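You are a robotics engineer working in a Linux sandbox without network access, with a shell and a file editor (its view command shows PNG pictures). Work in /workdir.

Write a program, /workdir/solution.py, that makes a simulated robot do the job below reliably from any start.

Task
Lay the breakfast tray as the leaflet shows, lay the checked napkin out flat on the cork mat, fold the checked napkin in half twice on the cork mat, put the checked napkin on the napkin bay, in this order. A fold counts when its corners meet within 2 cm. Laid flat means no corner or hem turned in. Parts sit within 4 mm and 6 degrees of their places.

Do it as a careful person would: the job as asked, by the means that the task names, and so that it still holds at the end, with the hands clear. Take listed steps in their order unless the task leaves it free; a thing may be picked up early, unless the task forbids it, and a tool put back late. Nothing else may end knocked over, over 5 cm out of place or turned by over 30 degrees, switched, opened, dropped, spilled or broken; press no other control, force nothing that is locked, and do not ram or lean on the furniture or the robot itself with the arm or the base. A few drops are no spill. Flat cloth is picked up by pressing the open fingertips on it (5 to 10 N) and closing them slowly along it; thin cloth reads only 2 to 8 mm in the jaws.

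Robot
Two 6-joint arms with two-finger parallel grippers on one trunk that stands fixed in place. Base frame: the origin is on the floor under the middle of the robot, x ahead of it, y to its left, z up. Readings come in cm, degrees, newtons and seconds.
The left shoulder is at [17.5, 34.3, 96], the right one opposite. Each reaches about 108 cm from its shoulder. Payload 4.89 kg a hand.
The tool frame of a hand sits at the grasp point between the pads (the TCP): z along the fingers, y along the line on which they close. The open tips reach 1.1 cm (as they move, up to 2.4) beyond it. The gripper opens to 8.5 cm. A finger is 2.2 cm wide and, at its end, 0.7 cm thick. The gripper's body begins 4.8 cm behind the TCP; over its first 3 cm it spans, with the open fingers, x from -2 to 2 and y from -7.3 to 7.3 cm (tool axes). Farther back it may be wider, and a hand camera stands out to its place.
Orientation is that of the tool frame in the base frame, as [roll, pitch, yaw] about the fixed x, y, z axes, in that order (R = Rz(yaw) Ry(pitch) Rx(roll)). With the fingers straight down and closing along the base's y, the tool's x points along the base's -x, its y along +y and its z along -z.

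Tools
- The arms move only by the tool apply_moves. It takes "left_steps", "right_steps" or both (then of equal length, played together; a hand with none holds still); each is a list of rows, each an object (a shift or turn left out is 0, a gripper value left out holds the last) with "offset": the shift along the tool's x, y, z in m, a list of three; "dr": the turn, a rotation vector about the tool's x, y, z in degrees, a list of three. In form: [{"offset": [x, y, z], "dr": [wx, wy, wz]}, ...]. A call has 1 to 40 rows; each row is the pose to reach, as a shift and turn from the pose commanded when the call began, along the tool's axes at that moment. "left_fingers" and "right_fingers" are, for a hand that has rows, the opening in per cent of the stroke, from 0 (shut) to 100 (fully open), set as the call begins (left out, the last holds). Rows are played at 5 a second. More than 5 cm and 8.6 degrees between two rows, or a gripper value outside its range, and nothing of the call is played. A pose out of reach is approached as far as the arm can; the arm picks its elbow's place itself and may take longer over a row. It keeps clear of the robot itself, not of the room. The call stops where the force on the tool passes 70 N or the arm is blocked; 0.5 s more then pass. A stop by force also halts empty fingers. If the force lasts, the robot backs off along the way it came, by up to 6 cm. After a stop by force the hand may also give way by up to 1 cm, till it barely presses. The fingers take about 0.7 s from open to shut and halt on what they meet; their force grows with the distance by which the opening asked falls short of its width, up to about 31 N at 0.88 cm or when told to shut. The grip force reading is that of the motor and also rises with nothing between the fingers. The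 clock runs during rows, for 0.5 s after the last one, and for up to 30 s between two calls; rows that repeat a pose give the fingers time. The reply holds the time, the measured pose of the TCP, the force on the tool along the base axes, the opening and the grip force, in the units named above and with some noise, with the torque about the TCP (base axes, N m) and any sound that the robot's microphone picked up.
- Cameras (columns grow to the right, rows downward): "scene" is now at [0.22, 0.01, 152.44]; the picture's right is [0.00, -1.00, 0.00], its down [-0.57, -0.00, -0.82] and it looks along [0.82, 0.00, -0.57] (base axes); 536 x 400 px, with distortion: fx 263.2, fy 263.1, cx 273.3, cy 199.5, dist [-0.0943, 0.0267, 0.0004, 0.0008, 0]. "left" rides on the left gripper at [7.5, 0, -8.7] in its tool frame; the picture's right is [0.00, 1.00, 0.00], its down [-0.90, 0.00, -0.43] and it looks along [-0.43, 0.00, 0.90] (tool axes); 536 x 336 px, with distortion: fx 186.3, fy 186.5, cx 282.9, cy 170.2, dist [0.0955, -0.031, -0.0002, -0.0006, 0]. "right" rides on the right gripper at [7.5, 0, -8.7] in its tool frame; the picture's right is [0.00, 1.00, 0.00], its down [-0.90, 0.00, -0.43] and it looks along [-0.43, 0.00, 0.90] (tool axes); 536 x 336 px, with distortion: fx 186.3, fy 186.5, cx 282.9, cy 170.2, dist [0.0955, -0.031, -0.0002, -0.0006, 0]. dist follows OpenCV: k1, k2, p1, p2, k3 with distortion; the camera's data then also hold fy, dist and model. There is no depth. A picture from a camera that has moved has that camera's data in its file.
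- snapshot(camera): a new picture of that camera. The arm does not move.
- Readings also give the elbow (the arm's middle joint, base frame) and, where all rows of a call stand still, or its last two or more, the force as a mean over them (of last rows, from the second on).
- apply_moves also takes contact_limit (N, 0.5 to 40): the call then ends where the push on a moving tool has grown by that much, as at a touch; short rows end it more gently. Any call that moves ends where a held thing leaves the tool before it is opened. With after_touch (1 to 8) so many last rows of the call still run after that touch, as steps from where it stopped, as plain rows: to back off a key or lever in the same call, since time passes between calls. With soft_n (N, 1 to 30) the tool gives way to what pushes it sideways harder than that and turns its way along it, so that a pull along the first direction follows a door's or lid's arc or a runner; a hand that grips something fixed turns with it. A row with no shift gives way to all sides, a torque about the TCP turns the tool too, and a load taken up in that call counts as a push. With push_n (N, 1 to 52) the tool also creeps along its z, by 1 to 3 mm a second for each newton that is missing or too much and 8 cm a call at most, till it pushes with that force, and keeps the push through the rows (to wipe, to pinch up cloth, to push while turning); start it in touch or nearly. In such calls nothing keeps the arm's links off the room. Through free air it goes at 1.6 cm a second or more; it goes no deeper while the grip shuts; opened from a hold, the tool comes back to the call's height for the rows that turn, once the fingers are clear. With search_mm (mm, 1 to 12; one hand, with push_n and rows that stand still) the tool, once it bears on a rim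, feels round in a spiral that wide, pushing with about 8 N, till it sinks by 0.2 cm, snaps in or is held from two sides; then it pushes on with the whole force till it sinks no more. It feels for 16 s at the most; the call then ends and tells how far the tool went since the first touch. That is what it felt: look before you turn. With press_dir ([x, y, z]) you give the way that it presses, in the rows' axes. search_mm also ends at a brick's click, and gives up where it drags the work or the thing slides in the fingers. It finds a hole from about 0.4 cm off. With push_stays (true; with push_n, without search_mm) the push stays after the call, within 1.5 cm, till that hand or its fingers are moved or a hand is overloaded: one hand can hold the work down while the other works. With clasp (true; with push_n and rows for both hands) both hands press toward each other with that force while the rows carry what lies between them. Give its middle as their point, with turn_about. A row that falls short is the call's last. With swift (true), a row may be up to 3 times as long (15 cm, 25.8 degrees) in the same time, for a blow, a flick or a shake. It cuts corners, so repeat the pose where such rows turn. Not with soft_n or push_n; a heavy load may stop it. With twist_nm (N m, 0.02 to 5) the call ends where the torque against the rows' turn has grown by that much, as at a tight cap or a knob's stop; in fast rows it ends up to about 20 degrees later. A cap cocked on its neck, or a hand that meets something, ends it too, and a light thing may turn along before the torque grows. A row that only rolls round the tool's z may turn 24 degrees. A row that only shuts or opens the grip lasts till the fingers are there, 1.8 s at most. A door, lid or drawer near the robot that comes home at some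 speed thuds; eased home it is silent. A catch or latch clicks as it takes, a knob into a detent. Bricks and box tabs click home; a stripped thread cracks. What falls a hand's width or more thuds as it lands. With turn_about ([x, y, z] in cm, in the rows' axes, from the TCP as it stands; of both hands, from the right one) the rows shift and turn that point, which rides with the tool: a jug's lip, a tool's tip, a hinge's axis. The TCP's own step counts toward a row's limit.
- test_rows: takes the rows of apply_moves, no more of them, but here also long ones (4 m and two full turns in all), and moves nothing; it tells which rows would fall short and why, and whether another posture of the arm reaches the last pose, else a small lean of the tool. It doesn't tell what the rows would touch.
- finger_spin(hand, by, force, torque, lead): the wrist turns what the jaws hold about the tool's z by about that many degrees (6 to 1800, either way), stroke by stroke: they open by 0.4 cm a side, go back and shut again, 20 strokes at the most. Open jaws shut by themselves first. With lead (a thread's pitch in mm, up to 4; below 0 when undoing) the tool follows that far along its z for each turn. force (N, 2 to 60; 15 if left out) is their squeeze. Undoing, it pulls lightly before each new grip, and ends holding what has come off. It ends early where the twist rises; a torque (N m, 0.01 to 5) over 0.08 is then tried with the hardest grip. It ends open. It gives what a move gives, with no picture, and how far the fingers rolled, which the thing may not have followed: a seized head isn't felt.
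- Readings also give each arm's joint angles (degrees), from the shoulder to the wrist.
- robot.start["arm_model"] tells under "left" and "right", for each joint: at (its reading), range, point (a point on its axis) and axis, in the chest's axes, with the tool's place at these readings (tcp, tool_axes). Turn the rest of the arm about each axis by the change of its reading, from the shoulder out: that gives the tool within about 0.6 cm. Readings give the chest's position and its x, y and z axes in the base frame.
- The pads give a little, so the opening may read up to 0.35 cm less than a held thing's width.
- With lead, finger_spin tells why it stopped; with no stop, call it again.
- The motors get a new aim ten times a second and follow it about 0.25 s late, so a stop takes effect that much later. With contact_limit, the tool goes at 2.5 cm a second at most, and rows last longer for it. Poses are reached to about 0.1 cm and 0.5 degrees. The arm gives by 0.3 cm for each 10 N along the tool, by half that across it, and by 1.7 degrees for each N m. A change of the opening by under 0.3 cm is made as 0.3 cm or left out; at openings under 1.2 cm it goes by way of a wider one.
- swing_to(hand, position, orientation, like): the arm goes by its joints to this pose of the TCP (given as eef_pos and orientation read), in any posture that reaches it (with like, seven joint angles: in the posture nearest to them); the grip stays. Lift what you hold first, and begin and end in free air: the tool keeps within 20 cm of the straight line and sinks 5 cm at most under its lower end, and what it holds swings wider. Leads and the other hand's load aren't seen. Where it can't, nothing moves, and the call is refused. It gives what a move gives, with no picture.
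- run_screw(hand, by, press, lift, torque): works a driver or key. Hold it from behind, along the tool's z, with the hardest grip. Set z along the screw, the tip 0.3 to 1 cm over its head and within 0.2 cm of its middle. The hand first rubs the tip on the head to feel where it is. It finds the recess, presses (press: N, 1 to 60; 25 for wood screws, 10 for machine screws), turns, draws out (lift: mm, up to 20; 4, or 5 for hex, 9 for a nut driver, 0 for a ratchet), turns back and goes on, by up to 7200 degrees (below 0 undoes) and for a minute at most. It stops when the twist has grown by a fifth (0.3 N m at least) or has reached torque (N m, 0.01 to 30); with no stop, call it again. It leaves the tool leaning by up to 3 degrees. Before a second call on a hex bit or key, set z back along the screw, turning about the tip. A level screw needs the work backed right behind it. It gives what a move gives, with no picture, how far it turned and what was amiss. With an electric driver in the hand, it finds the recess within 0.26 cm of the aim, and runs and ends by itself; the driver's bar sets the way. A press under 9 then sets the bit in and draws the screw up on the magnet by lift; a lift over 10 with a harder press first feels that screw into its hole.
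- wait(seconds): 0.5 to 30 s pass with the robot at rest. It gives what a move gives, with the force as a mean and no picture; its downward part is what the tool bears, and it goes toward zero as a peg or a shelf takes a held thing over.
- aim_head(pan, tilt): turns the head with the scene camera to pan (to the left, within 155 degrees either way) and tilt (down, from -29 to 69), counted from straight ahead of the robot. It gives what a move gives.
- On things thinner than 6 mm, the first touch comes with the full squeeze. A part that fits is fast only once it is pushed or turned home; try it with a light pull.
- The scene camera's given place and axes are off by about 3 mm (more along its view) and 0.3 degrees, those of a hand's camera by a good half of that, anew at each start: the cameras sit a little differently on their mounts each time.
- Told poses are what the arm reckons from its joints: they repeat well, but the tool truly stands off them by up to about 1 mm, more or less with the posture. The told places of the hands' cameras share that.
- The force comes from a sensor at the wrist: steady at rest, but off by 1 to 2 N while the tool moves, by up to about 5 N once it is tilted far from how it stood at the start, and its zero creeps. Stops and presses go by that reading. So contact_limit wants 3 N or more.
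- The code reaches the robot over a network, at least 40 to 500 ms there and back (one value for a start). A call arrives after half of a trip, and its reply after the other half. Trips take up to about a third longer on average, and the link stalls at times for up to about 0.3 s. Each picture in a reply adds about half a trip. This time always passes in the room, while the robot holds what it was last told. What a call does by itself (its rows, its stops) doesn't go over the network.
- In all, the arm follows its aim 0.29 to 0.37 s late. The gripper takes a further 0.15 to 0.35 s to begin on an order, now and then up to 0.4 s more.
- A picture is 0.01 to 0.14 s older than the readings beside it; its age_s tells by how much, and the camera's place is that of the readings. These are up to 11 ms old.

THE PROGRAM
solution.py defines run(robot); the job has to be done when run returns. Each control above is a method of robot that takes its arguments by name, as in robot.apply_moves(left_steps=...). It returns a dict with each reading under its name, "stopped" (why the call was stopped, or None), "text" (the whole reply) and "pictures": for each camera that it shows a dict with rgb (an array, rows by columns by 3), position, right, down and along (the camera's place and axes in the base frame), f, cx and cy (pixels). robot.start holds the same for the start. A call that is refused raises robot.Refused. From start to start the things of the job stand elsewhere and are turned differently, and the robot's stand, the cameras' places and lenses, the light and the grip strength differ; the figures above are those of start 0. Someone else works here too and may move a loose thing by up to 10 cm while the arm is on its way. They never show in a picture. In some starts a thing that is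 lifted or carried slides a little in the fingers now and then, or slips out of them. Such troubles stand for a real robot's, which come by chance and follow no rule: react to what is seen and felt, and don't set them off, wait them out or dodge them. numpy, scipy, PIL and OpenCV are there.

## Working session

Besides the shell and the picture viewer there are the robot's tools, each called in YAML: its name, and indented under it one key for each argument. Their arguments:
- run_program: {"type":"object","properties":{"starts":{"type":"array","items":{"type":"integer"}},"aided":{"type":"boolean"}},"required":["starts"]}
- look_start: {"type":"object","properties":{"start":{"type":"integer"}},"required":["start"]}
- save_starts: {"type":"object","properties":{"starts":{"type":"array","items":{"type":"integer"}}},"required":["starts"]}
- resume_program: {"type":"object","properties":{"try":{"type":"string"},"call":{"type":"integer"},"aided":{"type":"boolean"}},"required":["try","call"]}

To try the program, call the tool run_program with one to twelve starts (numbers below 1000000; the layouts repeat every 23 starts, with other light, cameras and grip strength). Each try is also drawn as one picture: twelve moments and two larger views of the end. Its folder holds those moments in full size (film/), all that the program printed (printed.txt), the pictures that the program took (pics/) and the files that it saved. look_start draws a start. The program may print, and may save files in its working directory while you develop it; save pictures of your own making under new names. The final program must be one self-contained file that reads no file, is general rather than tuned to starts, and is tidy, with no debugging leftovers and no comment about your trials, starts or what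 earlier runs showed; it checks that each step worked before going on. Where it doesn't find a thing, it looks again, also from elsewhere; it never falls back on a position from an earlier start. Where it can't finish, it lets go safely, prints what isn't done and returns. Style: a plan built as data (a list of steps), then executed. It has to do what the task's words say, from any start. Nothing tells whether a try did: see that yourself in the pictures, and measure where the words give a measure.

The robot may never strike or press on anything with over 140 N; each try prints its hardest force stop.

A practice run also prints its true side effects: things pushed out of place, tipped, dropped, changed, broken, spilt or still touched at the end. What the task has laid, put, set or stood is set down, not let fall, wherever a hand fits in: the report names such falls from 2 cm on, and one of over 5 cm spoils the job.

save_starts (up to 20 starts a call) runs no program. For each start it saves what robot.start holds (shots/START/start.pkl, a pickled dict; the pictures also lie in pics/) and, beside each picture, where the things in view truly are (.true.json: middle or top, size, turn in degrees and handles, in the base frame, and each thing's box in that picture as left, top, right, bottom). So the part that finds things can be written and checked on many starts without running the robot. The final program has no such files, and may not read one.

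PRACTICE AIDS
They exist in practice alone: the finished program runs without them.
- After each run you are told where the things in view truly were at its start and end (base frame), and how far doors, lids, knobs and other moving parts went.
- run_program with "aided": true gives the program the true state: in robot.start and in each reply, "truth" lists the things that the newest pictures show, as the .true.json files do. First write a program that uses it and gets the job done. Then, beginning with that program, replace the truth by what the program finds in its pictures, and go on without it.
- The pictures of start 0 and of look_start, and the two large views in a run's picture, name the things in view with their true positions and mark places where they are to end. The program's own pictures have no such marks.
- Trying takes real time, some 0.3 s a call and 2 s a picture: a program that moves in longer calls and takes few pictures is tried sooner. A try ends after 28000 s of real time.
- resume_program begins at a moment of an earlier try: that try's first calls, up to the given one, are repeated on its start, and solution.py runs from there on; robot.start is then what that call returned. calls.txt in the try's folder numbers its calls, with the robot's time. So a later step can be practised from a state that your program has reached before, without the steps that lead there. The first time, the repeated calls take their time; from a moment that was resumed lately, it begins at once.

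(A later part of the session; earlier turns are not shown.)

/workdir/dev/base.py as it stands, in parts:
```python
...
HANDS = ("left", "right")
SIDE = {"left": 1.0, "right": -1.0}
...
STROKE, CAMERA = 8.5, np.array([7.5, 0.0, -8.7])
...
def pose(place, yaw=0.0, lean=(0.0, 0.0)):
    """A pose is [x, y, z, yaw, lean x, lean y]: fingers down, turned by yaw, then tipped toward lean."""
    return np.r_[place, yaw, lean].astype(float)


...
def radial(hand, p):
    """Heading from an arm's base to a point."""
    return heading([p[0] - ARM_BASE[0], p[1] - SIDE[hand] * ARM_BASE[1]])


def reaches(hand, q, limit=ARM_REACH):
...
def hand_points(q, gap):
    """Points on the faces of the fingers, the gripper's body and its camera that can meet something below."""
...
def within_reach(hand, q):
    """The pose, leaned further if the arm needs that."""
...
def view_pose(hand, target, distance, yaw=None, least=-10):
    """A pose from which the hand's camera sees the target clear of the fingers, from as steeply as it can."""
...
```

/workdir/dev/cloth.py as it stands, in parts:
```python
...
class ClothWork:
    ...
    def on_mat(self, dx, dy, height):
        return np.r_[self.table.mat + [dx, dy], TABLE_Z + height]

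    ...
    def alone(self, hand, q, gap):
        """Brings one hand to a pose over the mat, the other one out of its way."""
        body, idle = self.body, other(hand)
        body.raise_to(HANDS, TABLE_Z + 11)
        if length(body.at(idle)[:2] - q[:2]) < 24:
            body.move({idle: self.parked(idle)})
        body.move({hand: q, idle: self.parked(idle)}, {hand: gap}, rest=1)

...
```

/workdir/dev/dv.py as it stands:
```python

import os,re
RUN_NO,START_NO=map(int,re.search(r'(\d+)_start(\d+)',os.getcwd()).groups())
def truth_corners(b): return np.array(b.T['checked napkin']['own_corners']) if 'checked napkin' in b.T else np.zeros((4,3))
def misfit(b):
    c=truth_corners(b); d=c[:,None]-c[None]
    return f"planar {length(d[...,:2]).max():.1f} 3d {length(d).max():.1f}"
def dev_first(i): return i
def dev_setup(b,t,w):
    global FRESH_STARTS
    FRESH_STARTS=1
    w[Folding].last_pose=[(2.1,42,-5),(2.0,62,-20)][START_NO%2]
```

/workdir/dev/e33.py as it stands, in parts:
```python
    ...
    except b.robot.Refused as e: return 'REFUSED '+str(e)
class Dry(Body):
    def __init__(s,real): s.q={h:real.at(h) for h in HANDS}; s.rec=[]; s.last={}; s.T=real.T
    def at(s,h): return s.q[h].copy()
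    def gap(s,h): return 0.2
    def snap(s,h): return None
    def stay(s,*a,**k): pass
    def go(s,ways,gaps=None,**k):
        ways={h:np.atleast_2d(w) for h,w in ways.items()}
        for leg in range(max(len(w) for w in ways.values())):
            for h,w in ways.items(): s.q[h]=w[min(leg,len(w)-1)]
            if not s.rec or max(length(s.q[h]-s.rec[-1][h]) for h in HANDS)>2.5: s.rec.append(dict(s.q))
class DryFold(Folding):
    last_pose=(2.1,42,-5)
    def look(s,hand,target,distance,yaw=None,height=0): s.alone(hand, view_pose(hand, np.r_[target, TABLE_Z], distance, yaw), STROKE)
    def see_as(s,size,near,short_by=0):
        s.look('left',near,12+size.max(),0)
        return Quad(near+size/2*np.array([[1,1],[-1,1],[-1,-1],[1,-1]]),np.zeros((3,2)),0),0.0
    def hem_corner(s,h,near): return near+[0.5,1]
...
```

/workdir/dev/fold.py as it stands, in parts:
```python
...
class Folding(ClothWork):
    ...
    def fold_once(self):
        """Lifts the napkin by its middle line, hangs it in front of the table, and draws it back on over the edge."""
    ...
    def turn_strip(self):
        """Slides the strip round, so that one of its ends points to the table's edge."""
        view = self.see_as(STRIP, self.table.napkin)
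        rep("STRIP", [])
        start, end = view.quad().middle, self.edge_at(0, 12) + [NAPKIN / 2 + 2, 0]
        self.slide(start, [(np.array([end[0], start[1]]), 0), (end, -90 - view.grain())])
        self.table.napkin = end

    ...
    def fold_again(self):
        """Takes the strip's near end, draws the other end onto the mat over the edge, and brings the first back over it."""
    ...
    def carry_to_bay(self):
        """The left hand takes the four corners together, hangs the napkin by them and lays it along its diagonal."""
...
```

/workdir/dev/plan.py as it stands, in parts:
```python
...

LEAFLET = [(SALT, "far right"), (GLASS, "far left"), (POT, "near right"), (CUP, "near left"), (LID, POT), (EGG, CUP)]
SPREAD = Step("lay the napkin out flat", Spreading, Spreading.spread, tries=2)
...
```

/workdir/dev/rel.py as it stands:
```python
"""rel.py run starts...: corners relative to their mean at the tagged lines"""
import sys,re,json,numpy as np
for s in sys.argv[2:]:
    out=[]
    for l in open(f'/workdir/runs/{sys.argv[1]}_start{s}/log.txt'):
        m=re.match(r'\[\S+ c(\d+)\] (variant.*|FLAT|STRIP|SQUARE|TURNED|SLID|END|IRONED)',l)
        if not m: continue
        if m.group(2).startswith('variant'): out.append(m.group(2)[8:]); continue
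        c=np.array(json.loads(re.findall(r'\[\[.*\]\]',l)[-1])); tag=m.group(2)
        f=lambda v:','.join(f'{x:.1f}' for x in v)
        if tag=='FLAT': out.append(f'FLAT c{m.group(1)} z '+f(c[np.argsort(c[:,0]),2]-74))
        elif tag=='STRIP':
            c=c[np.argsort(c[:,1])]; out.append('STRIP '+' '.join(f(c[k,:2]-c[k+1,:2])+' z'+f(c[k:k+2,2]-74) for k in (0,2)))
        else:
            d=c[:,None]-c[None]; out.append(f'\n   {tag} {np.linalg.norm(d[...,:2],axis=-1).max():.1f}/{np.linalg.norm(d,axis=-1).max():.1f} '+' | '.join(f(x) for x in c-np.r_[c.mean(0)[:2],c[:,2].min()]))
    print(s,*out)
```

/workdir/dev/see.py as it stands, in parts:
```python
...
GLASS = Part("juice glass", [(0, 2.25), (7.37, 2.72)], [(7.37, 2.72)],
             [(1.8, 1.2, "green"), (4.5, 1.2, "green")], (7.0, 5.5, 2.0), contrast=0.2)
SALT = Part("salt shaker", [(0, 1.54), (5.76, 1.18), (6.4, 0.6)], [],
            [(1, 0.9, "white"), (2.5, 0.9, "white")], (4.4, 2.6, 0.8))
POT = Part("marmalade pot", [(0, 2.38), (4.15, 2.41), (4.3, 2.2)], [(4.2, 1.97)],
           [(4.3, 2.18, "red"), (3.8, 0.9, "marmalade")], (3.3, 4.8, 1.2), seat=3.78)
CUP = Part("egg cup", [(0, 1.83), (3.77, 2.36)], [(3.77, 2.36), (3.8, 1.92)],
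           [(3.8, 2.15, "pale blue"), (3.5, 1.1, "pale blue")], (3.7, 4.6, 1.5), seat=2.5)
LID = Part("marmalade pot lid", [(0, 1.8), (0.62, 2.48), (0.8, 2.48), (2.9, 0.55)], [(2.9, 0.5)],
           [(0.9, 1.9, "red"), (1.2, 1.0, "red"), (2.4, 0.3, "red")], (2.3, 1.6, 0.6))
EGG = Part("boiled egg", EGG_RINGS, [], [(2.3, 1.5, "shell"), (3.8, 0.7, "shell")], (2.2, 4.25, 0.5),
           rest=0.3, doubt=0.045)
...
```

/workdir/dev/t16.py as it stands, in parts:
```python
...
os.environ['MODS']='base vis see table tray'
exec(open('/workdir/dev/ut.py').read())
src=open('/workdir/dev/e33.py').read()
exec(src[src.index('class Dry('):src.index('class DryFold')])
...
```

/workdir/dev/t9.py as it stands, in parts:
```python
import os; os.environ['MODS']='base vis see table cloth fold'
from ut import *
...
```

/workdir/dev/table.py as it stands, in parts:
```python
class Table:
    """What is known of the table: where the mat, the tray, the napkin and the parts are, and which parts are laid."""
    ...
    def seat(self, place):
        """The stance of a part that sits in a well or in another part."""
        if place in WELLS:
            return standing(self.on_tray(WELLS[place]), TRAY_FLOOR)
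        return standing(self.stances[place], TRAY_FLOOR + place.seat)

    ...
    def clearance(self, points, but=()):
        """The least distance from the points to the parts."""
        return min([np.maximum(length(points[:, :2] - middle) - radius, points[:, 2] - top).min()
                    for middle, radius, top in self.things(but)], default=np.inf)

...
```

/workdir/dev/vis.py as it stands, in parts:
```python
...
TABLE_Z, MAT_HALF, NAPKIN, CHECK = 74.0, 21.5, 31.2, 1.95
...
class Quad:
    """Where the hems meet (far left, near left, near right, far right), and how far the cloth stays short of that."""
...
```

```bash
cd /workdir/dev; cat > t17.py <<'EOF'
import os,time
os.environ['MODS']='base vis see table cloth fold'
exec(open('/workdir/dev/ut.py').read())
src=open('/workdir/dev/e33.py').read()
exec(src[src.index('class Dry('):src.index('class DryFold')])
log=rep=shots=lambda *a:None
misfit=lambda b:''
truth_corners=lambda b:np.zeros((4,3))
class V:
    def __init__(s,near,size): s.middle=near; s.size=size
    def quad(s): return Quad(s.middle+s.size/2*np.array([[1,1],[-1,1],[-1,-1],[1,-1]]),np.zeros((3,2)),0)
    def grain(s): return 0.0
    def on_line(s,p,*a): return p
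ClothView=lambda *a:V(0,0)
class DryFold(Folding):
    last_pose=(2.0,62,-20)
    def look(s,hand,target,distance,yaw=None,height=0): s.alone(hand, view_pose(hand, np.r_[target, TABLE_Z], distance, yaw), STROKE)
    def see_as(s,size,near,short_by=0):
        s.look('left',near,12+size.max(),0); return V(near,size)
    def hem_corner(s,h,near): return near+[0.5,1]
class R: 
    T={}
    def at(s,h): return pose([60,30*SIDE[h],95])
for mat in ([85,-17],[85,-12],[85,-7],[85,-2],[85,3],[90,-12]):
    t=Table(); t.mat=np.array(mat,float); t.tray=np.r_[t.mat+[0,34.5],0]
    for part,k in ((SALT,'far right'),(GLASS,'far left'),(CUP,'near left'),(POT,'near right'),(LID,POT),(EGG,CUP)): t.stances[part]=t.seat(k); t.laid[part]=k
    d=Dry(R()); w=DryFold(d,t); w.fold_once(); w.turn_strip(); w.fold_again(); w.carry_to_bay()
    print(mat,len(d.rec),[(h,s[h].round()) for s in d.rec for h in HANDS if not reaches(h,s[h])], round(min(t.clearance(hand_points(s[h],4)) for s in d.rec for h in HANDS),1))
    print([within_reach("right", pose(p, max(45 -180, radial("right", p) - 160)))[3:].round().tolist() for p in [w.on_mat(*p) for p in [(-14, 4, 30), (-24,10,30),(-28.5, 15, 32), (-28.5, 15, 21), (-14, 3, 14), (10, -15, 5)]]])
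EOF
python3 t17.py; ./mk.sh base.py vis.py see.py ex.py dv.py table.py tray.py cloth.py fold.py plan.py; python3 -m pyflakes /workdir/solution.py 2>/dev/null | head
```

```text
[85, -17] 82 [] 4.9
[[-135.0, 0.0, 0.0], [-128.0, 0.0, 0.0], [-122.0, 0.0, 0.0], [-122.0, 0.0, 0.0], [-135.0, 0.0, 0.0], [-135.0, 0.0, 0.0]]
[85, -12] 80 [] 4.3
[[-132.0, 0.0, 0.0], [-124.0, 0.0, 0.0], [-118.0, 0.0, 0.0], [-118.0, 0.0, 0.0], [-133.0, 0.0, 0.0], [-135.0, 0.0, 0.0]]
[85, -7] 79 [] 4.9
[[-129.0, 0.0, 0.0], [-121.0, 0.0, 0.0], [-115.0, 0.0, 0.0], [-115.0, 0.0, 0.0], [-130.0, 0.0, 0.0], [-135.0, 2.0, 0.0]]
[85, -2] 79 [] 4.9
[[-126.0, 0.0, 0.0], [-118.0, 0.0, 0.0], [-113.0, 0.0, 0.0], [-113.0, 0.0, 0.0], [-127.0, 0.0, 0.0], [-135.0, 4.0, 1.0]]
[85, 3] 80 [] 4.9
[[-123.0, 0.0, 0.0], [-115.0, 0.0, 0.0], [-110.0, 0.0, 0.0], [-110.0, 0.0, 0.0], [-124.0, 0.0, 0.0], [-135.0, 8.0, 3.0]]
[90, -12] 83 [] 4.9
[[-134.0, 0.0, 0.0], [-126.0, 0.0, 0.0], [-121.0, 0.0, 0.0], [-121.0, 0.0, 0.0], [-135.0, 0.0, 0.0], [-135.0, 12.0, 2.0]]
```

```bash
cd /workdir/dev; sed -i 's/radial("right", p) - 160/radial("right", p) - 172/' cloth.py; ./mk.sh base.py vis.py see.py ex.py dv.py table.py tray.py cloth.py fold.py plan.py
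```

```text
(no output)
```

run_program:
  starts: [230,231,232,233,234,235,236,237,243,245,248,249]
  aided: true

```text
start 230: the program ran to its end; ended at 505 s after 241 calls; force stops 0; side effects: none; picture: runs/049_start230/film.png
truly, at the start (base frame, cm): juice glass middle [98.5, 51.9, 78.2], turned -1.0 degrees; salt shaker middle [93.3, 45.5, 77.6], turned -1.0 degrees; marmalade pot middle [88.0, 52.3, 76.6], turned -1.0 degrees; egg cup middle [79.9, 51.8, 76.3], turned 94.0 degrees; marmalade pot lid middle [84.5, 45.3, 75.9], turned 177.0 degrees; boiled egg middle [70.9, 47.0, 77.5], turned -1.0 degrees; checked napkin middle [82.2, -10.0, 76.2], its own corners [[75.4, -9.8, 74.1], [85.2, -18.0, 74.3], [80.0, -14.5, 78.3], [72.6, -2.9, 74.1]], 19% lying open; cork mat top [85.0, -7.0, 74.0], turned -90.0 degrees; napkin bay top [76.6, 27.5, 74.6], turned -90.0 degrees; breakfast tray middle [85.0, 27.5, 74.9], turned -90.0 degrees; crockery tray middle [84.9, 49.7, 75.0], turned -91.0 degrees
truly, at the end (base frame, cm): juice glass middle [99.3, 32.4, 78.4], turned -13.0 degrees; salt shaker middle [99.6, 22.4, 77.8], turned -16.0 degrees; marmalade pot middle [91.1, 22.5, 76.8], turned -31.0 degrees; egg cup middle [90.7, 32.5, 76.5], turned 80.0 degrees; marmalade pot lid middle [91.0, 22.6, 79.8], turned 161.0 degrees; boiled egg middle [90.7, 32.5, 79.9], turned -13.0 degrees; checked napkin middle [74.0, 28.9, 75.1], its own corners [[69.6, 37.3, 74.9], [67.9, 36.3, 74.9], [68.1, 36.5, 74.7], [68.0, 35.9, 75.0]], 26% lying open; cork mat top [85.0, -7.0, 74.0], turned -90.0 degrees; napkin bay top [76.6, 27.5, 74.6], turned -90.0 degrees
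The job is done.

start 231: the program ran to its end; ended at 550 s after 279 calls; force stops 0; side effects: none; picture: runs/049_start231/film.png
truly, at the start (base frame, cm): juice glass middle [98.3, 45.7, 78.2], turned -14.0 degrees; salt shaker middle [91.9, 40.6, 77.6], turned -14.0 degrees; marmalade pot middle [88.2, 48.5, 76.6], turned -14.0 degrees; egg cup middle [78.4, 51.2, 76.3], turned -14.0 degrees; marmalade pot lid middle [78.3, 43.9, 75.8], turned 48.0 degrees; boiled egg middle [70.3, 47.1, 77.5], turned -14.0 degrees; checked napkin middle [89.4, -8.8, 75.8], its own corners [[84.2, -9.1, 74.1], [95.1, -15.8, 74.4], [87.2, -9.2, 78.3], [81.5, 0.1, 74.1]], 17% lying open; cork mat top [85.0, -12.0, 74.0], turned -90.0 degrees; napkin bay top [76.6, 22.5, 74.6], turned -90.0 degrees; breakfast tray middle [85.0, 22.5, 74.9], turned -90.0 degrees; crockery tray middle [84.6, 46.6, 75.0], turned -104.0 degrees
truly, at the end (base frame, cm): juice glass middle [99.2, 27.3, 78.4], turned -25.0 degrees; salt shaker middle [99.5, 17.2, 77.8], turned -28.0 degrees; marmalade pot middle [91.0, 17.4, 76.8], turned -35.0 degrees; egg cup middle [90.6, 27.4, 76.5], turned -71.0 degrees; marmalade pot lid middle [91.1, 17.4, 79.8], turned 36.0 degrees; boiled egg middle [90.6, 27.4, 79.9], turned -28.0 degrees; checked napkin middle [77.2, 16.5, 76.1], its own corners [[71.2, 10.3, 75.7], [70.9, 9.9, 76.1], [70.6, 10.6, 75.4], [71.1, 31.3, 74.7]], 27% lying open; cork mat top [85.0, -12.0, 74.0], turned -90.0 degrees; napkin bay top [76.6, 22.5, 74.6], turned -90.0 degrees
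lay the marmalade pot lid on the tray: the marmalade pot lid is not between the fingers
The job is done.

start 232: the program ran to its end; ended at 507 s after 255 calls; force stops 0; side effects: none; picture: runs/049_start232/film.png
truly, at the start (base frame, cm): juice glass middle [98.3, 52.0, 78.2], turned -5.0 degrees; salt shaker middle [92.7, 46.0, 77.6], turned -5.0 degrees; marmalade pot middle [87.9, 53.2, 76.6], turned -5.0 degrees; egg cup middle [77.7, 54.4, 76.3], turned -5.0 degrees; marmalade pot lid middle [78.9, 47.3, 75.8], turned 166.0 degrees; boiled egg middle [70.4, 49.1, 77.5], turned -5.0 degrees; checked napkin middle [81.3, -11.5, 76.0], its own corners [[75.5, -8.2, 74.1], [80.9, -20.1, 74.2], [77.2, -13.6, 78.2], [76.3, 0.2, 74.1]], 20% lying open; cork mat top [85.0, -7.0, 74.0], turned -90.0 degrees; napkin bay top [76.6, 27.5, 74.6], turned -90.0 degrees
truly, at the end (base frame, cm): juice glass middle [99.2, 32.3, 78.4], turned -18.0 degrees; salt shaker middle [99.6, 22.3, 77.8], turned -20.0 degrees; marmalade pot middle [90.9, 22.6, 76.8], turned -26.0 degrees; egg cup middle [90.5, 32.5, 76.5], turned -61.0 degrees; marmalade pot lid middle [91.0, 22.6, 79.8], turned 148.0 degrees; boiled egg middle [90.5, 32.5, 79.9], turned -18.0 degrees; checked napkin middle [75.7, 27.7, 74.9], its own corners [[68.2, 35.4, 74.9], [68.8, 35.6, 75.0], [68.3, 35.3, 74.7], [68.7, 35.2, 75.1]], 26% lying open; cork mat top [85.0, -7.0, 74.0], turned -90.0 degrees; napkin bay top [76.6, 27.5, 74.6], turned -90.0 degrees
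The job is done.

start 233: the program ran to its end; ended at 538 s after 262 calls; force stops 0; side effects: none; picture: runs/049_start233/film.png
truly, at the start (base frame, cm): juice glass middle [98.2, 40.7, 78.2], turned -2.0 degrees; salt shaker middle [93.0, 34.4, 77.6], turned -2.0 degrees; marmalade pot middle [87.7, 41.2, 76.6], turned -2.0 degrees; egg cup middle [80.7, 43.5, 76.3], turned 34.0 degrees; marmalade pot lid middle [82.0, 35.5, 75.8], turned -2.0 degrees; boiled egg middle [70.5, 36.1, 77.5], turned -2.0 degrees; checked napkin middle [89.6, -21.3, 76.0], its own corners [[84.6, -18.4, 74.1], [87.0, -31.7, 74.3], [88.9, -22.5, 81.1], [93.2, -10.5, 74.1]], 19% lying open; cork mat top [85.0, -17.0, 74.0], turned -90.0 degrees; napkin bay top [76.6, 17.5, 74.6], turned -90.0 degrees; breakfast tray middle [85.0, 17.5, 74.9], turned -90.0 degrees; crockery tray middle [84.6, 38.6, 75.0], turned -92.0 degrees
truly, at the end (base frame, cm): juice glass middle [99.3, 22.3, 78.4], turned -13.0 degrees; salt shaker middle [99.6, 12.4, 77.8], turned -14.0 degrees; marmalade pot middle [91.1, 12.5, 76.8], turned -20.0 degrees; egg cup middle [90.7, 22.5, 76.5], turned 19.0 degrees; marmalade pot lid middle [91.1, 12.5, 79.8], turned -32.0 degrees; boiled egg middle [90.7, 22.5, 79.9], turned -9.0 degrees; checked napkin middle [75.6, 18.1, 74.9], its own corners [[68.5, 26.0, 74.8], [68.2, 24.8, 75.3], [68.2, 25.0, 75.5], [68.1, 26.2, 74.7]], 27% lying open; cork mat top [85.0, -17.0, 74.0], turned -90.0 degrees; napkin bay top [76.6, 17.5, 74.6], turned -90.0 degrees
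lay the marmalade pot lid on the tray: the marmalade pot lid is not between the fingers
The job is done.

start 234: the program ran to its end; ended at 727 s after 328 calls; force stops 0; side effects: none; picture: runs/049_start234/film.png
truly, at the start (base frame, cm): juice glass middle [98.1, 48.2, 78.2], turned 1.0 degrees; salt shaker middle [93.2, 41.6, 77.6], turned 1.0 degrees; marmalade pot middle [87.6, 48.2, 76.6], turned 1.0 degrees; egg cup middle [77.4, 48.4, 76.3], turned 1.0 degrees; marmalade pot lid middle [82.2, 42.2, 75.8], turned 1.0 degrees; boiled egg middle [70.7, 42.3, 77.5], turned 1.0 degrees; checked napkin middle [82.1, -15.5, 75.8], its own corners [[75.9, -15.2, 74.1], [84.4, -24.1, 74.2], [94.5, -18.2, 74.1], [78.9, -3.4, 74.1]], 26% lying open; cork mat top [85.0, -12.0, 74.0], turned -90.0 degrees; napkin bay top [76.6, 22.5, 74.6], turned -90.0 degrees
truly, at the end (base frame, cm): juice glass middle [99.3, 27.2, 78.4], turned -12.0 degrees; salt shaker middle [99.5, 17.3, 77.8], turned -13.0 degrees; marmalade pot middle [91.0, 17.6, 76.8], turned -19.0 degrees; egg cup middle [90.7, 27.6, 76.5], turned -15.0 degrees; marmalade pot lid middle [91.1, 17.7, 79.8], turned -15.0 degrees; boiled egg middle [90.7, 27.6, 79.7], turned -9.0 degrees; checked napkin middle [75.8, 23.2, 74.9], its own corners [[68.8, 30.7, 75.3], [68.7, 31.3, 74.7], [68.5, 31.3, 75.2], [68.8, 30.5, 75.2]], 26% lying open; cork mat top [85.0, -12.0, 74.0], turned -90.0 degrees; napkin bay top [76.6, 22.5, 74.6], turned -90.0 degrees
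The job is done.

start 235: the program ran to its end; ended at 1037 s after 516 calls; force stops 0; side effects: none; picture: runs/049_start235/film.png
truly, at the start (base frame, cm): juice glass middle [98.1, 51.6, 78.2], turned -3.0 degrees; salt shaker middle [92.7, 45.4, 77.6], turned -3.0 degrees; marmalade pot middle [87.6, 52.5, 76.6], turned -3.0 degrees; egg cup middle [77.4, 53.4, 76.3], turned -3.0 degrees; marmalade pot lid middle [82.2, 45.7, 75.9], turned -32.0 degrees; boiled egg middle [70.3, 47.8, 77.5], turned -4.0 degrees; checked napkin middle [86.0, -9.3, 76.0], its own corners [[79.9, -6.3, 74.1], [86.5, -18.1, 74.2], [86.1, -10.1, 80.0], [81.4, 2.1, 74.1]], 20% lying open; cork mat top [85.0, -7.0, 74.0], turned -90.0 degrees; napkin bay top [76.6, 27.5, 74.6], turned -90.0 degrees; breakfast tray middle [85.0, 27.5, 74.9], turned -90.0 degrees; crockery tray middle [84.4, 49.9, 75.0], turned -94.0 degrees
truly, at the end (base frame, cm): juice glass middle [99.2, 32.3, 78.4], turned -61.0 degrees; salt shaker middle [99.6, 22.3, 77.8], turned -18.0 degrees; marmalade pot middle [91.0, 22.5, 76.8], turned -24.0 degrees; egg cup middle [90.7, 32.5, 76.5], turned -22.0 degrees; marmalade pot lid middle [91.0, 22.6, 79.8], turned -48.0 degrees; boiled egg middle [90.7, 32.5, 79.9], turned -17.0 degrees; checked napkin middle [75.6, 27.6, 75.0], its own corners [[69.2, 35.3, 75.4], [68.6, 34.4, 75.0], [68.9, 36.2, 75.2], [68.5, 36.0, 75.2]], 26% lying open; cork mat top [85.0, -7.0, 74.0], turned -90.0 degrees; napkin bay top [76.6, 27.5, 74.6], turned -90.0 degrees
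lay the juice glass on the tray: the juice glass does not sit in its place
put the napkin on the napkin bay: the napkin does not lie as it should
The job is done.

start 236: the program ran to its end; ended at 700 s after 342 calls; force stops 0; side effects: none; picture: runs/049_start236/film.png
truly, at the start (base frame, cm): juice glass middle [102.6, 48.8, 78.2], turned 6.0 degrees; salt shaker middle [98.3, 41.8, 77.6], turned 6.0 degrees; marmalade pot middle [92.1, 47.9, 76.6], turned 6.0 degrees; egg cup middle [82.0, 47.1, 76.3], turned 6.0 degrees; marmalade pot lid middle [87.3, 41.4, 75.8], turned 6.0 degrees; boiled egg middle [75.8, 40.4, 77.5], turned 6.0 degrees; checked napkin middle [87.2, -10.1, 75.9], its own corners [[80.8, -7.4, 74.1], [88.0, -18.9, 74.3], [84.6, -14.7, 78.1], [81.0, 1.2, 74.1]], 20% lying open; napkin bay top [81.6, 22.5, 74.6], turned -90.0 degrees; crockery tray middle [89.4, 44.9, 75.0], turned -84.0 degrees; breakfast tray middle [90.0, 22.5, 74.9], turned -90.0 degrees
truly, at the end (base frame, cm): juice glass middle [104.3, 27.3, 78.4], turned -7.0 degrees; salt shaker middle [104.6, 17.3, 77.8], turned -8.0 degrees; marmalade pot middle [96.0, 17.5, 76.8], turned -13.0 degrees; egg cup middle [95.6, 27.5, 76.5], turned -7.0 degrees; marmalade pot lid middle [96.1, 17.4, 79.8], turned -9.0 degrees; boiled egg middle [95.6, 27.5, 79.9], turned -2.0 degrees; checked napkin middle [91.9, -13.9, 74.2], its own corners [[77.5, 1.7, 74.1], [77.7, -29.1, 74.1], [107.1, -28.7, 74.3], [105.5, 1.8, 75.2]], 92% lying open; cork mat top [90.0, -12.0, 74.0], turned -90.0 degrees; napkin bay top [81.6, 22.5, 74.6], turned -90.0 degrees
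fold the napkin in half: the fingers do not catch the cloth
fold the napkin in half: the napkin does not lie as it should
fold the napkin in half: the fingers do not catch the cloth
fold the napkin in half: the napkin does not lie as it should
Not done: fold the napkin in half; turn the folded napkin; fold the napkin in half again; look where the tray stands; put the napkin on the napkin bay

start 237: the program ran to its end; ended at 593 s after 284 calls; force stops 0; side effects: none; picture: runs/049_start237/film.png
truly, at the start (base frame, cm): juice glass middle [100.3, 40.7, 78.2], turned -10.0 degrees; salt shaker middle [94.3, 35.2, 77.6], turned -10.0 degrees; marmalade pot middle [90.0, 42.7, 76.6], turned -10.0 degrees; egg cup middle [80.0, 44.8, 76.3], turned -10.0 degrees; marmalade pot lid middle [83.6, 37.9, 75.8], turned -10.0 degrees; boiled egg middle [72.3, 40.0, 77.5], turned -10.0 degrees; checked napkin middle [92.3, -18.9, 76.2], its own corners [[86.8, -18.8, 74.1], [96.8, -26.9, 74.4], [91.0, -24.7, 77.2], [86.3, -8.1, 74.1]], 18% lying open; cork mat top [85.0, -17.0, 74.0], turned -90.0 degrees; napkin bay top [76.6, 17.5, 74.6], turned -90.0 degrees
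truly, at the end (base frame, cm): juice glass middle [99.3, 22.3, 78.4], turned -17.0 degrees; salt shaker middle [99.5, 12.3, 77.8], turned -23.0 degrees; marmalade pot middle [91.0, 12.5, 76.8], turned -36.0 degrees; egg cup middle [90.7, 22.5, 76.5], turned -15.0 degrees; marmalade pot lid middle [91.0, 12.5, 79.8], turned -26.0 degrees; boiled egg middle [90.7, 22.5, 79.9], turned -21.0 degrees; checked napkin middle [75.4, 17.8, 74.9], its own corners [[68.1, 25.5, 75.1], [68.5, 25.9, 75.2], [68.5, 25.7, 74.7], [68.4, 25.4, 75.2]], 26% lying open; cork mat top [85.0, -17.0, 74.0], turned -90.0 degrees; napkin bay top [76.6, 17.5, 74.6], turned -90.0 degrees
lay the marmalade pot on the tray: the marmalade pot is not between the fingers
The job is done.

start 243: the program ran to its end; ended at 515 s after 256 calls; force stops 0; side effects: none; picture: runs/049_start243/film.png
truly, at the start (base frame, cm): juice glass middle [98.3, 56.1, 78.2], turned 1.0 degrees; salt shaker middle [93.4, 49.5, 77.6], turned 1.0 degrees; marmalade pot middle [87.8, 56.1, 76.6], turned 1.0 degrees; egg cup middle [77.6, 56.3, 76.3], turned 1.0 degrees; marmalade pot lid middle [80.9, 48.6, 75.9], turned -132.0 degrees; boiled egg middle [70.9, 50.2, 77.5], turned 1.0 degrees; checked napkin middle [82.4, 3.3, 76.3], its own corners [[77.6, 3.1, 74.4], [86.3, -5.2, 74.3], [80.0, 0.6, 78.4], [76.8, 12.9, 74.1]], 16% lying open; cork mat top [85.0, -2.0, 74.0], turned -90.0 degrees; napkin bay top [76.6, 32.5, 74.6], turned -90.0 degrees; breakfast tray middle [85.0, 32.5, 74.9], turned -90.0 degrees; crockery tray middle [84.9, 53.4, 75.0], turned -89.0 degrees
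truly, at the end (base frame, cm): juice glass middle [99.3, 37.4, 78.4], turned -10.0 degrees; salt shaker middle [99.5, 27.3, 77.8], turned -13.0 degrees; marmalade pot middle [90.9, 27.5, 76.8], turned -24.0 degrees; egg cup middle [90.6, 37.6, 76.5], turned -13.0 degrees; marmalade pot lid middle [90.9, 27.5, 79.8], turned -147.0 degrees; boiled egg middle [90.6, 37.6, 79.9], turned -10.0 degrees; checked napkin middle [74.5, 33.9, 75.0], its own corners [[68.0, 41.0, 74.7], [67.5, 42.3, 75.4], [67.1, 41.7, 74.9], [68.4, 42.2, 75.1]], 25% lying open; cork mat top [85.0, -2.0, 74.0], turned -90.0 degrees; napkin bay top [76.6, 32.5, 74.6], turned -90.0 degrees
The job is done.

start 245: the program ran to its end; ended at 559 s after 295 calls; force stops 0; side effects: none; picture: runs/049_start245/film.png
truly, at the start (base frame, cm): juice glass middle [103.3, 46.8, 78.2], turned -6.0 degrees; salt shaker middle [97.7, 40.8, 77.6], turned -6.0 degrees; marmalade pot middle [92.9, 48.1, 76.6], turned -6.0 degrees; egg cup middle [86.2, 50.8, 76.3], turned -64.0 degrees; marmalade pot lid middle [86.8, 42.7, 75.8], turned -6.0 degrees; boiled egg middle [75.4, 44.1, 77.5], turned -6.0 degrees; checked napkin middle [84.9, -15.3, 75.9], its own corners [[78.8, -13.3, 74.1], [86.0, -24.9, 74.3], [79.8, -18.8, 78.5], [82.1, -2.4, 74.1]], 19% lying open; cork mat top [90.0, -12.0, 74.0], turned -90.0 degrees; napkin bay top [81.6, 22.5, 74.6], turned -90.0 degrees; breakfast tray middle [90.0, 22.5, 74.9], turned -90.0 degrees; crockery tray middle [89.6, 45.7, 75.0], turned -96.0 degrees
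truly, at the end (base frame, cm): juice glass middle [104.3, 27.3, 78.4], turned -17.0 degrees; salt shaker middle [104.6, 17.3, 77.8], turned -19.0 degrees; marmalade pot middle [96.1, 17.5, 76.8], turned -26.0 degrees; egg cup middle [95.7, 27.5, 76.5], turned -70.0 degrees; marmalade pot lid middle [96.1, 17.6, 79.8], turned -22.0 degrees; boiled egg middle [95.7, 27.5, 79.9], turned -17.0 degrees; checked napkin middle [76.8, -8.2, 74.2], its own corners [[69.6, -22.0, 74.3], [73.3, 8.5, 74.1], [66.7, 5.9, 74.0], [69.9, -25.0, 74.1]], 54% lying open; cork mat top [90.0, -12.0, 74.0], turned -90.0 degrees; napkin bay top [81.6, 22.5, 74.6], turned -90.0 degrees
fold the napkin in half: the fingers do not catch the cloth
fold the napkin in half: the fingers do not catch the cloth
fold the napkin in half: the napkin does not lie as it should
turn the folded napkin: the napkin does not lie as it should
Not done: turn the folded napkin; fold the napkin in half again; look where the tray stands; put the napkin on the napkin bay

start 248: the program ran to its end; ended at 1551 s after 807 calls; force stops 0; side effects: none; picture: runs/049_start248/film.png
truly, at the start (base frame, cm): juice glass middle [98.9, 60.7, 78.2], turned 2.0 degrees; salt shaker middle [94.2, 54.0, 77.6], turned 2.0 degrees; marmalade pot middle [88.4, 60.4, 76.6], turned 2.0 degrees; egg cup middle [78.2, 60.3, 76.3], turned 2.0 degrees; marmalade pot lid middle [83.2, 54.3, 75.8], turned 2.0 degrees; boiled egg middle [71.7, 54.0, 77.5], turned 2.0 degrees; checked napkin middle [82.7, 4.1, 75.8], its own corners [[78.1, 8.1, 74.3], [84.1, -4.2, 74.3], [79.5, 1.4, 78.1], [77.2, 15.2, 74.1]], 19% lying open; cork mat top [85.0, 3.0, 74.0], turned -90.0 degrees; napkin bay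 top [76.6, 37.5, 74.6], turned -90.0 degrees
truly, at the end (base frame, cm): juice glass middle [99.2, 42.3, 78.4], turned -10.0 degrees; salt shaker middle [99.7, 32.3, 77.8], turned 58.0 degrees; marmalade pot middle [91.1, 32.5, 76.8], turned -18.0 degrees; egg cup middle [90.8, 42.5, 76.5], turned -6.0 degrees; marmalade pot lid middle [91.2, 32.5, 79.8], turned -13.0 degrees; boiled egg middle [90.8, 42.5, 79.9], turned -8.0 degrees; checked napkin middle [74.1, 39.7, 75.3], its own corners [[67.1, 46.8, 74.9], [67.4, 47.4, 75.6], [67.5, 47.1, 74.7], [66.7, 45.1, 74.7]], 24% lying open; cork mat top [85.0, 3.0, 74.0], turned -90.0 degrees; napkin bay top [76.6, 37.5, 74.6], turned -90.0 degrees
lay the salt shaker on the tray: stopped in row 7 (left hand): the held thing left the tool; the commanded pose is now the measured one
lay the salt shaker on the tray: the salt shaker does not sit in its place
fold the napkin in half again: the napkin is not in the fingers
let go: the left arm does not reach [52.  7. 76.]
fold the napkin in half again: the napkin is not in the fingers
let go: the left arm does not reach [52.  7. 76.]
fold the napkin in half again: the napkin is not in the fingers
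let go: the left arm does not reach [52.  7. 76.]
lay the napkin out flat: the napkin does not come to lie flat
The job is done.

start 249: the program ran to its end; ended at 754 s after 368 calls; force stops 0; side effects: none; picture: runs/049_start249/film.png
truly, at the start (base frame, cm): juice glass middle [97.7, 40.4, 78.2], turned -6.0 degrees; salt shaker middle [92.0, 34.5, 77.6], turned -6.0 degrees; marmalade pot middle [87.2, 41.8, 76.6], turned -6.0 degrees; egg cup middle [78.7, 43.5, 76.3], turned 167.0 degrees; marmalade pot lid middle [78.9, 35.9, 75.8], turned 5.0 degrees; boiled egg middle [69.7, 38.0, 77.5], turned -6.0 degrees; checked napkin middle [82.1, -14.7, 75.9], its own corners [[76.4, -14.1, 74.1], [86.2, -22.4, 74.2], [79.3, -19.0, 76.4], [74.5, -4.8, 74.2]], 17% lying open; cork mat top [85.0, -17.0, 74.0], turned -90.0 degrees; napkin bay top [76.6, 17.5, 74.6], turned -90.0 degrees
truly, at the end (base frame, cm): juice glass middle [99.2, 22.4, 78.4], turned -17.0 degrees; salt shaker middle [99.6, 12.3, 77.8], turned -20.0 degrees; marmalade pot middle [91.1, 12.4, 76.8], turned -26.0 degrees; egg cup middle [90.7, 22.5, 76.5], turned -167.0 degrees; marmalade pot lid middle [91.1, 12.4, 79.8], turned -9.0 degrees; boiled egg middle [90.7, 22.5, 79.9], turned -16.0 degrees; checked napkin middle [75.6, 18.1, 74.9], its own corners [[69.2, 25.6, 75.2], [68.7, 25.6, 75.0], [68.9, 26.5, 75.0], [68.7, 26.4, 74.9]], 26% lying open; cork mat top [85.0, -17.0, 74.0], turned -90.0 degrees; napkin bay top [76.6, 17.5, 74.6], turned -90.0 degrees
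lay the juice glass on the tray: the juice glass does not sit in its place
The job is done.
```

```bash
cd /workdir/dev; python3 - <<'EOF'
s=open('rel.py').read()
s=s.replace("(variant.*|FLAT|STRIP|SQUARE|TURNED|SLID|END|IRONED)","(variant.*|DONE lay the napkin|STRIP|SQUARE|END|IRONED)")
s=s.replace("if tag=='FLAT'","if tag.startswith('DONE')")
open('rel.py','w').write(s)
EOF
python3 rel.py 049 230 231 232 233 234 235 236 237 243 245 248 249; grep -h "END" ../runs/049_start*/log.txt | cut -c1-60
```

```text
230 FLAT c155 z 0.1,0.1,1.2,1.1 STRIP -0.2,-0.2 z0.1,0.2 -0.1,-0.1 z0.6,0.1 
   SQUARE 2.4/2.5 1.5,-0.2,0.4 | -0.7,0.0,1.0 | -0.8,0.6,0.0 | -0.2,-0.5,1.3 
   END 2.8/2.8 1.8,-0.3,0.2 | -0.6,0.1,0.9 | -0.8,0.6,0.0 | -0.5,-0.5,0.2 
   IRONED 2.1/2.1 1.2,0.8,0.2 | -0.5,-0.2,0.2 | -0.3,0.0,0.0 | -0.4,-0.6,0.3
231 FLAT c185 z 0.1,0.7,1.3,0.1 STRIP -0.3,-0.2 z0.3,0.8 0.1,-0.3 z0.5,0.1 
   SQUARE 0.6/1.0 -0.1,0.0,0.7 | 0.1,0.2,0.7 | -0.2,-0.3,0.0 | 0.2,0.1,0.8 
   END 19.4/19.4 0.6,-4.7,0.7 | 0.2,-5.1,1.0 | -0.0,-4.3,0.5 | -0.7,14.2,0.0 
   IRONED 21.4/21.4 0.2,-5.2,1.0 | -0.0,-5.6,1.4 | -0.4,-4.9,0.7 | 0.1,15.8,0.0
232 FLAT c161 z 0.1,0.1,1.0,0.3 STRIP -0.3,-0.2 z0.1,0.2 0.1,-0.1 z0.1,0.5 
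   SQUARE 0.9/0.9 -0.4,0.2,0.2 | 0.5,0.2,0.3 | 0.0,-0.2,0.0 | -0.1,-0.1,0.3 
   END 0.6/0.7 -0.3,0.1,0.2 | 0.3,0.2,0.3 | -0.2,-0.1,0.0 | 0.2,-0.2,0.4 
   IRONED 0.6/0.7 -0.3,0.0,0.2 | 0.3,0.2,0.3 | -0.2,-0.1,0.0 | 0.2,-0.2,0.4
233 FLAT c174 z 0.1,0.1,1.2,0.1 STRIP -0.3,-0.2 z0.9,0.7 0.4,-0.2 z0.1,0.2 
   SQUARE 1.3/1.4 0.3,0.4,0.1 | -0.1,-0.7,0.6 | -0.3,-0.3,0.7 | 0.1,0.6,0.0 
   END 1.5/1.7 0.2,0.5,0.1 | -0.0,-0.8,0.7 | -0.0,-0.5,0.8 | -0.1,0.7,0.0 
   IRONED 1.4/1.5 0.2,0.5,0.1 | -0.0,-0.7,0.6 | -0.0,-0.5,0.8 | -0.2,0.7,0.0
234 FLAT c242 z 0.1,1.0,1.6,0.7 STRIP -0.1,-0.2 z0.1,0.1 0.9,-1.2 z1.1,0.1 
   SQUARE 0.8/0.9 -0.1,-0.2,0.7 | 0.2,0.3,0.0 | -0.1,0.4,0.7 | 0.1,-0.4,0.6 
   END 0.9/1.0 0.2,-0.3,0.7 | -0.0,0.4,0.0 | -0.2,0.4,0.6 | 0.1,-0.4,0.6 
   IRONED 0.9/0.9 0.1,-0.2,0.6 | 0.0,0.4,0.0 | -0.2,0.4,0.5 | 0.1,-0.4,0.5
235 FLAT c207 z 0.1,0.1,1.2,1.0 STRIP -0.1,-0.2 z0.1,0.2 -0.1,-0.1 z0.1,0.4 
   SQUARE 0.8/0.9 -0.3,-0.1,0.2 | 0.4,0.3,0.5 | 0.0,-0.1,0.0 | -0.1,-0.1,0.4 FLAT c430 z 0.1,0.1,0.7,0.3 STRIP -1.3,-0.5 z0.4,0.0 0.0,0.0 z0.1,0.1 
   SQUARE 1.6/1.6 -0.0,0.1,0.5 | -0.1,-0.9,0.0 | 0.3,0.6,0.1 | -0.1,0.3,0.1 
   END 1.8/1.8 0.4,-0.2,0.4 | -0.2,-1.1,0.0 | 0.1,0.7,0.2 | -0.3,0.5,0.2 
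   IRONED 1.8/1.8 0.4,-0.2,0.4 | -0.2,-1.1,0.0 | 0.1,0.7,0.2 | -0.3,0.5,0.2
236 FLAT c172 z 0.1,0.1,1.0,0.1 FLAT c303 z 0.1,0.1,1.4,0.4
237 FLAT c196 z 0.1,0.1,1.2,1.7 STRIP -0.2,0.0 z0.1,0.2 0.0,-0.3 z0.4,0.1 
   SQUARE 0.9/0.9 -0.3,0.0,0.3 | 0.4,0.2,0.5 | 0.2,-0.2,0.0 | -0.4,-0.0,0.3 
   END 0.6/0.6 -0.3,-0.1,0.4 | 0.1,0.3,0.5 | 0.1,0.1,0.0 | 0.0,-0.2,0.5 
   IRONED 0.6/0.6 -0.3,-0.1,0.4 | 0.1,0.3,0.5 | 0.1,0.1,0.0 | 0.0,-0.2,0.5
243 FLAT c170 z 0.1,0.1,1.1,1.8 STRIP 0.5,-0.2 z0.1,0.2 1.7,0.0 z0.5,0.1 
   SQUARE 1.6/1.9 0.1,-0.2,0.0 | -0.0,0.0,0.3 | -0.5,-0.5,0.1 | 0.5,0.7,1.1 
   END 1.2/1.6 -0.2,0.0,0.0 | 0.5,-0.3,0.4 | -0.4,-0.4,0.2 | 0.2,0.6,1.2 
   IRONED 1.4/1.6 0.2,-0.8,0.0 | -0.2,0.5,0.7 | -0.7,-0.1,0.2 | 0.7,0.4,0.4
245 FLAT c156 z 0.1,0.1,1.5,0.8 FLAT c254 z 0.1,0.1,1.0,0.4
248 FLAT c212 z 0.1,0.1,1.8,0.1 STRIP -0.1,-0.1 z0.1,0.7 0.1,-0.1 z0.5,0.5 FLAT c721 z 0.1,0.5,0.1,0.5 STRIP -0.7,-0.5 z0.1,0.7 -0.1,-0.2 z0.9,0.9 
   SQUARE 2.0/2.1 -0.1,0.6,0.5 | 0.3,-0.2,1.3 | 0.7,0.3,0.5 | -1.0,-0.8,0.0 
   END 2.2/2.3 -0.3,0.8,0.3 | 0.8,-0.3,1.0 | 0.7,0.3,0.3 | -1.2,-0.9,0.0 
   IRONED 2.4/2.6 -0.1,0.2,0.2 | 0.2,0.8,0.9 | 0.3,0.5,0.0 | -0.5,-1.5,0.0
249 FLAT c280 z 0.1,0.1,1.1,0.1 STRIP 0.0,-0.1 z0.1,0.2 -0.1,-0.7 z0.1,0.1 
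   SQUARE 0.8/0.8 0.0,-0.2,0.2 | -0.2,-0.3,0.1 | 0.1,0.4,0.0 | -0.1,0.1,0.0 
   END 0.9/1.0 0.3,-0.4,0.3 | -0.2,-0.3,0.1 | 0.0,0.5,0.1 | -0.2,0.4,0.0 
   IRONED 0.9/1.0 0.3,-0.4,0.3 | -0.2,-0.4,0.1 | 0.0,0.5,0.1 | -0.2,0.4,0.0
[488.4 c233] END planar 2.8 3d 2.8 [-7.6  8.1]:  [[70.8,35.3
[534.5 c271] END planar 19.4 3d 19.4 [-5.8 -7.2]:  [[71.3,10
[491.7 c247] END planar 0.6 3d 0.7 [-8.   7.8]:  [[68.2,35.5
[522.0 c254] END planar 1.5 3d 1.7 [-8.5  7.8]:  [[68.4,26.0
[709.1 c320] END planar 0.9 3d 1.0 [-7.9  8.2]:  [[68.9,30.6
[1021.8 c508] END planar 1.8 3d 1.8 [-7.7  7.9]:  [[69.2,35.
[576.3 c276] END planar 0.6 3d 0.6 [-8.1  8. ]:  [[68.1,25.5
[499.9 c248] END planar 1.2 3d 1.6 [-7.7  8. ]:  [[68.6,40.5
[1537.1 c799] END planar 2.2 3d 2.3 [-7.6  7.5]:  [[68.7,45.
[738.8 c360] END planar 0.9 3d 1.0 [-7.7  8.5]:  [[69.2,25.6
```

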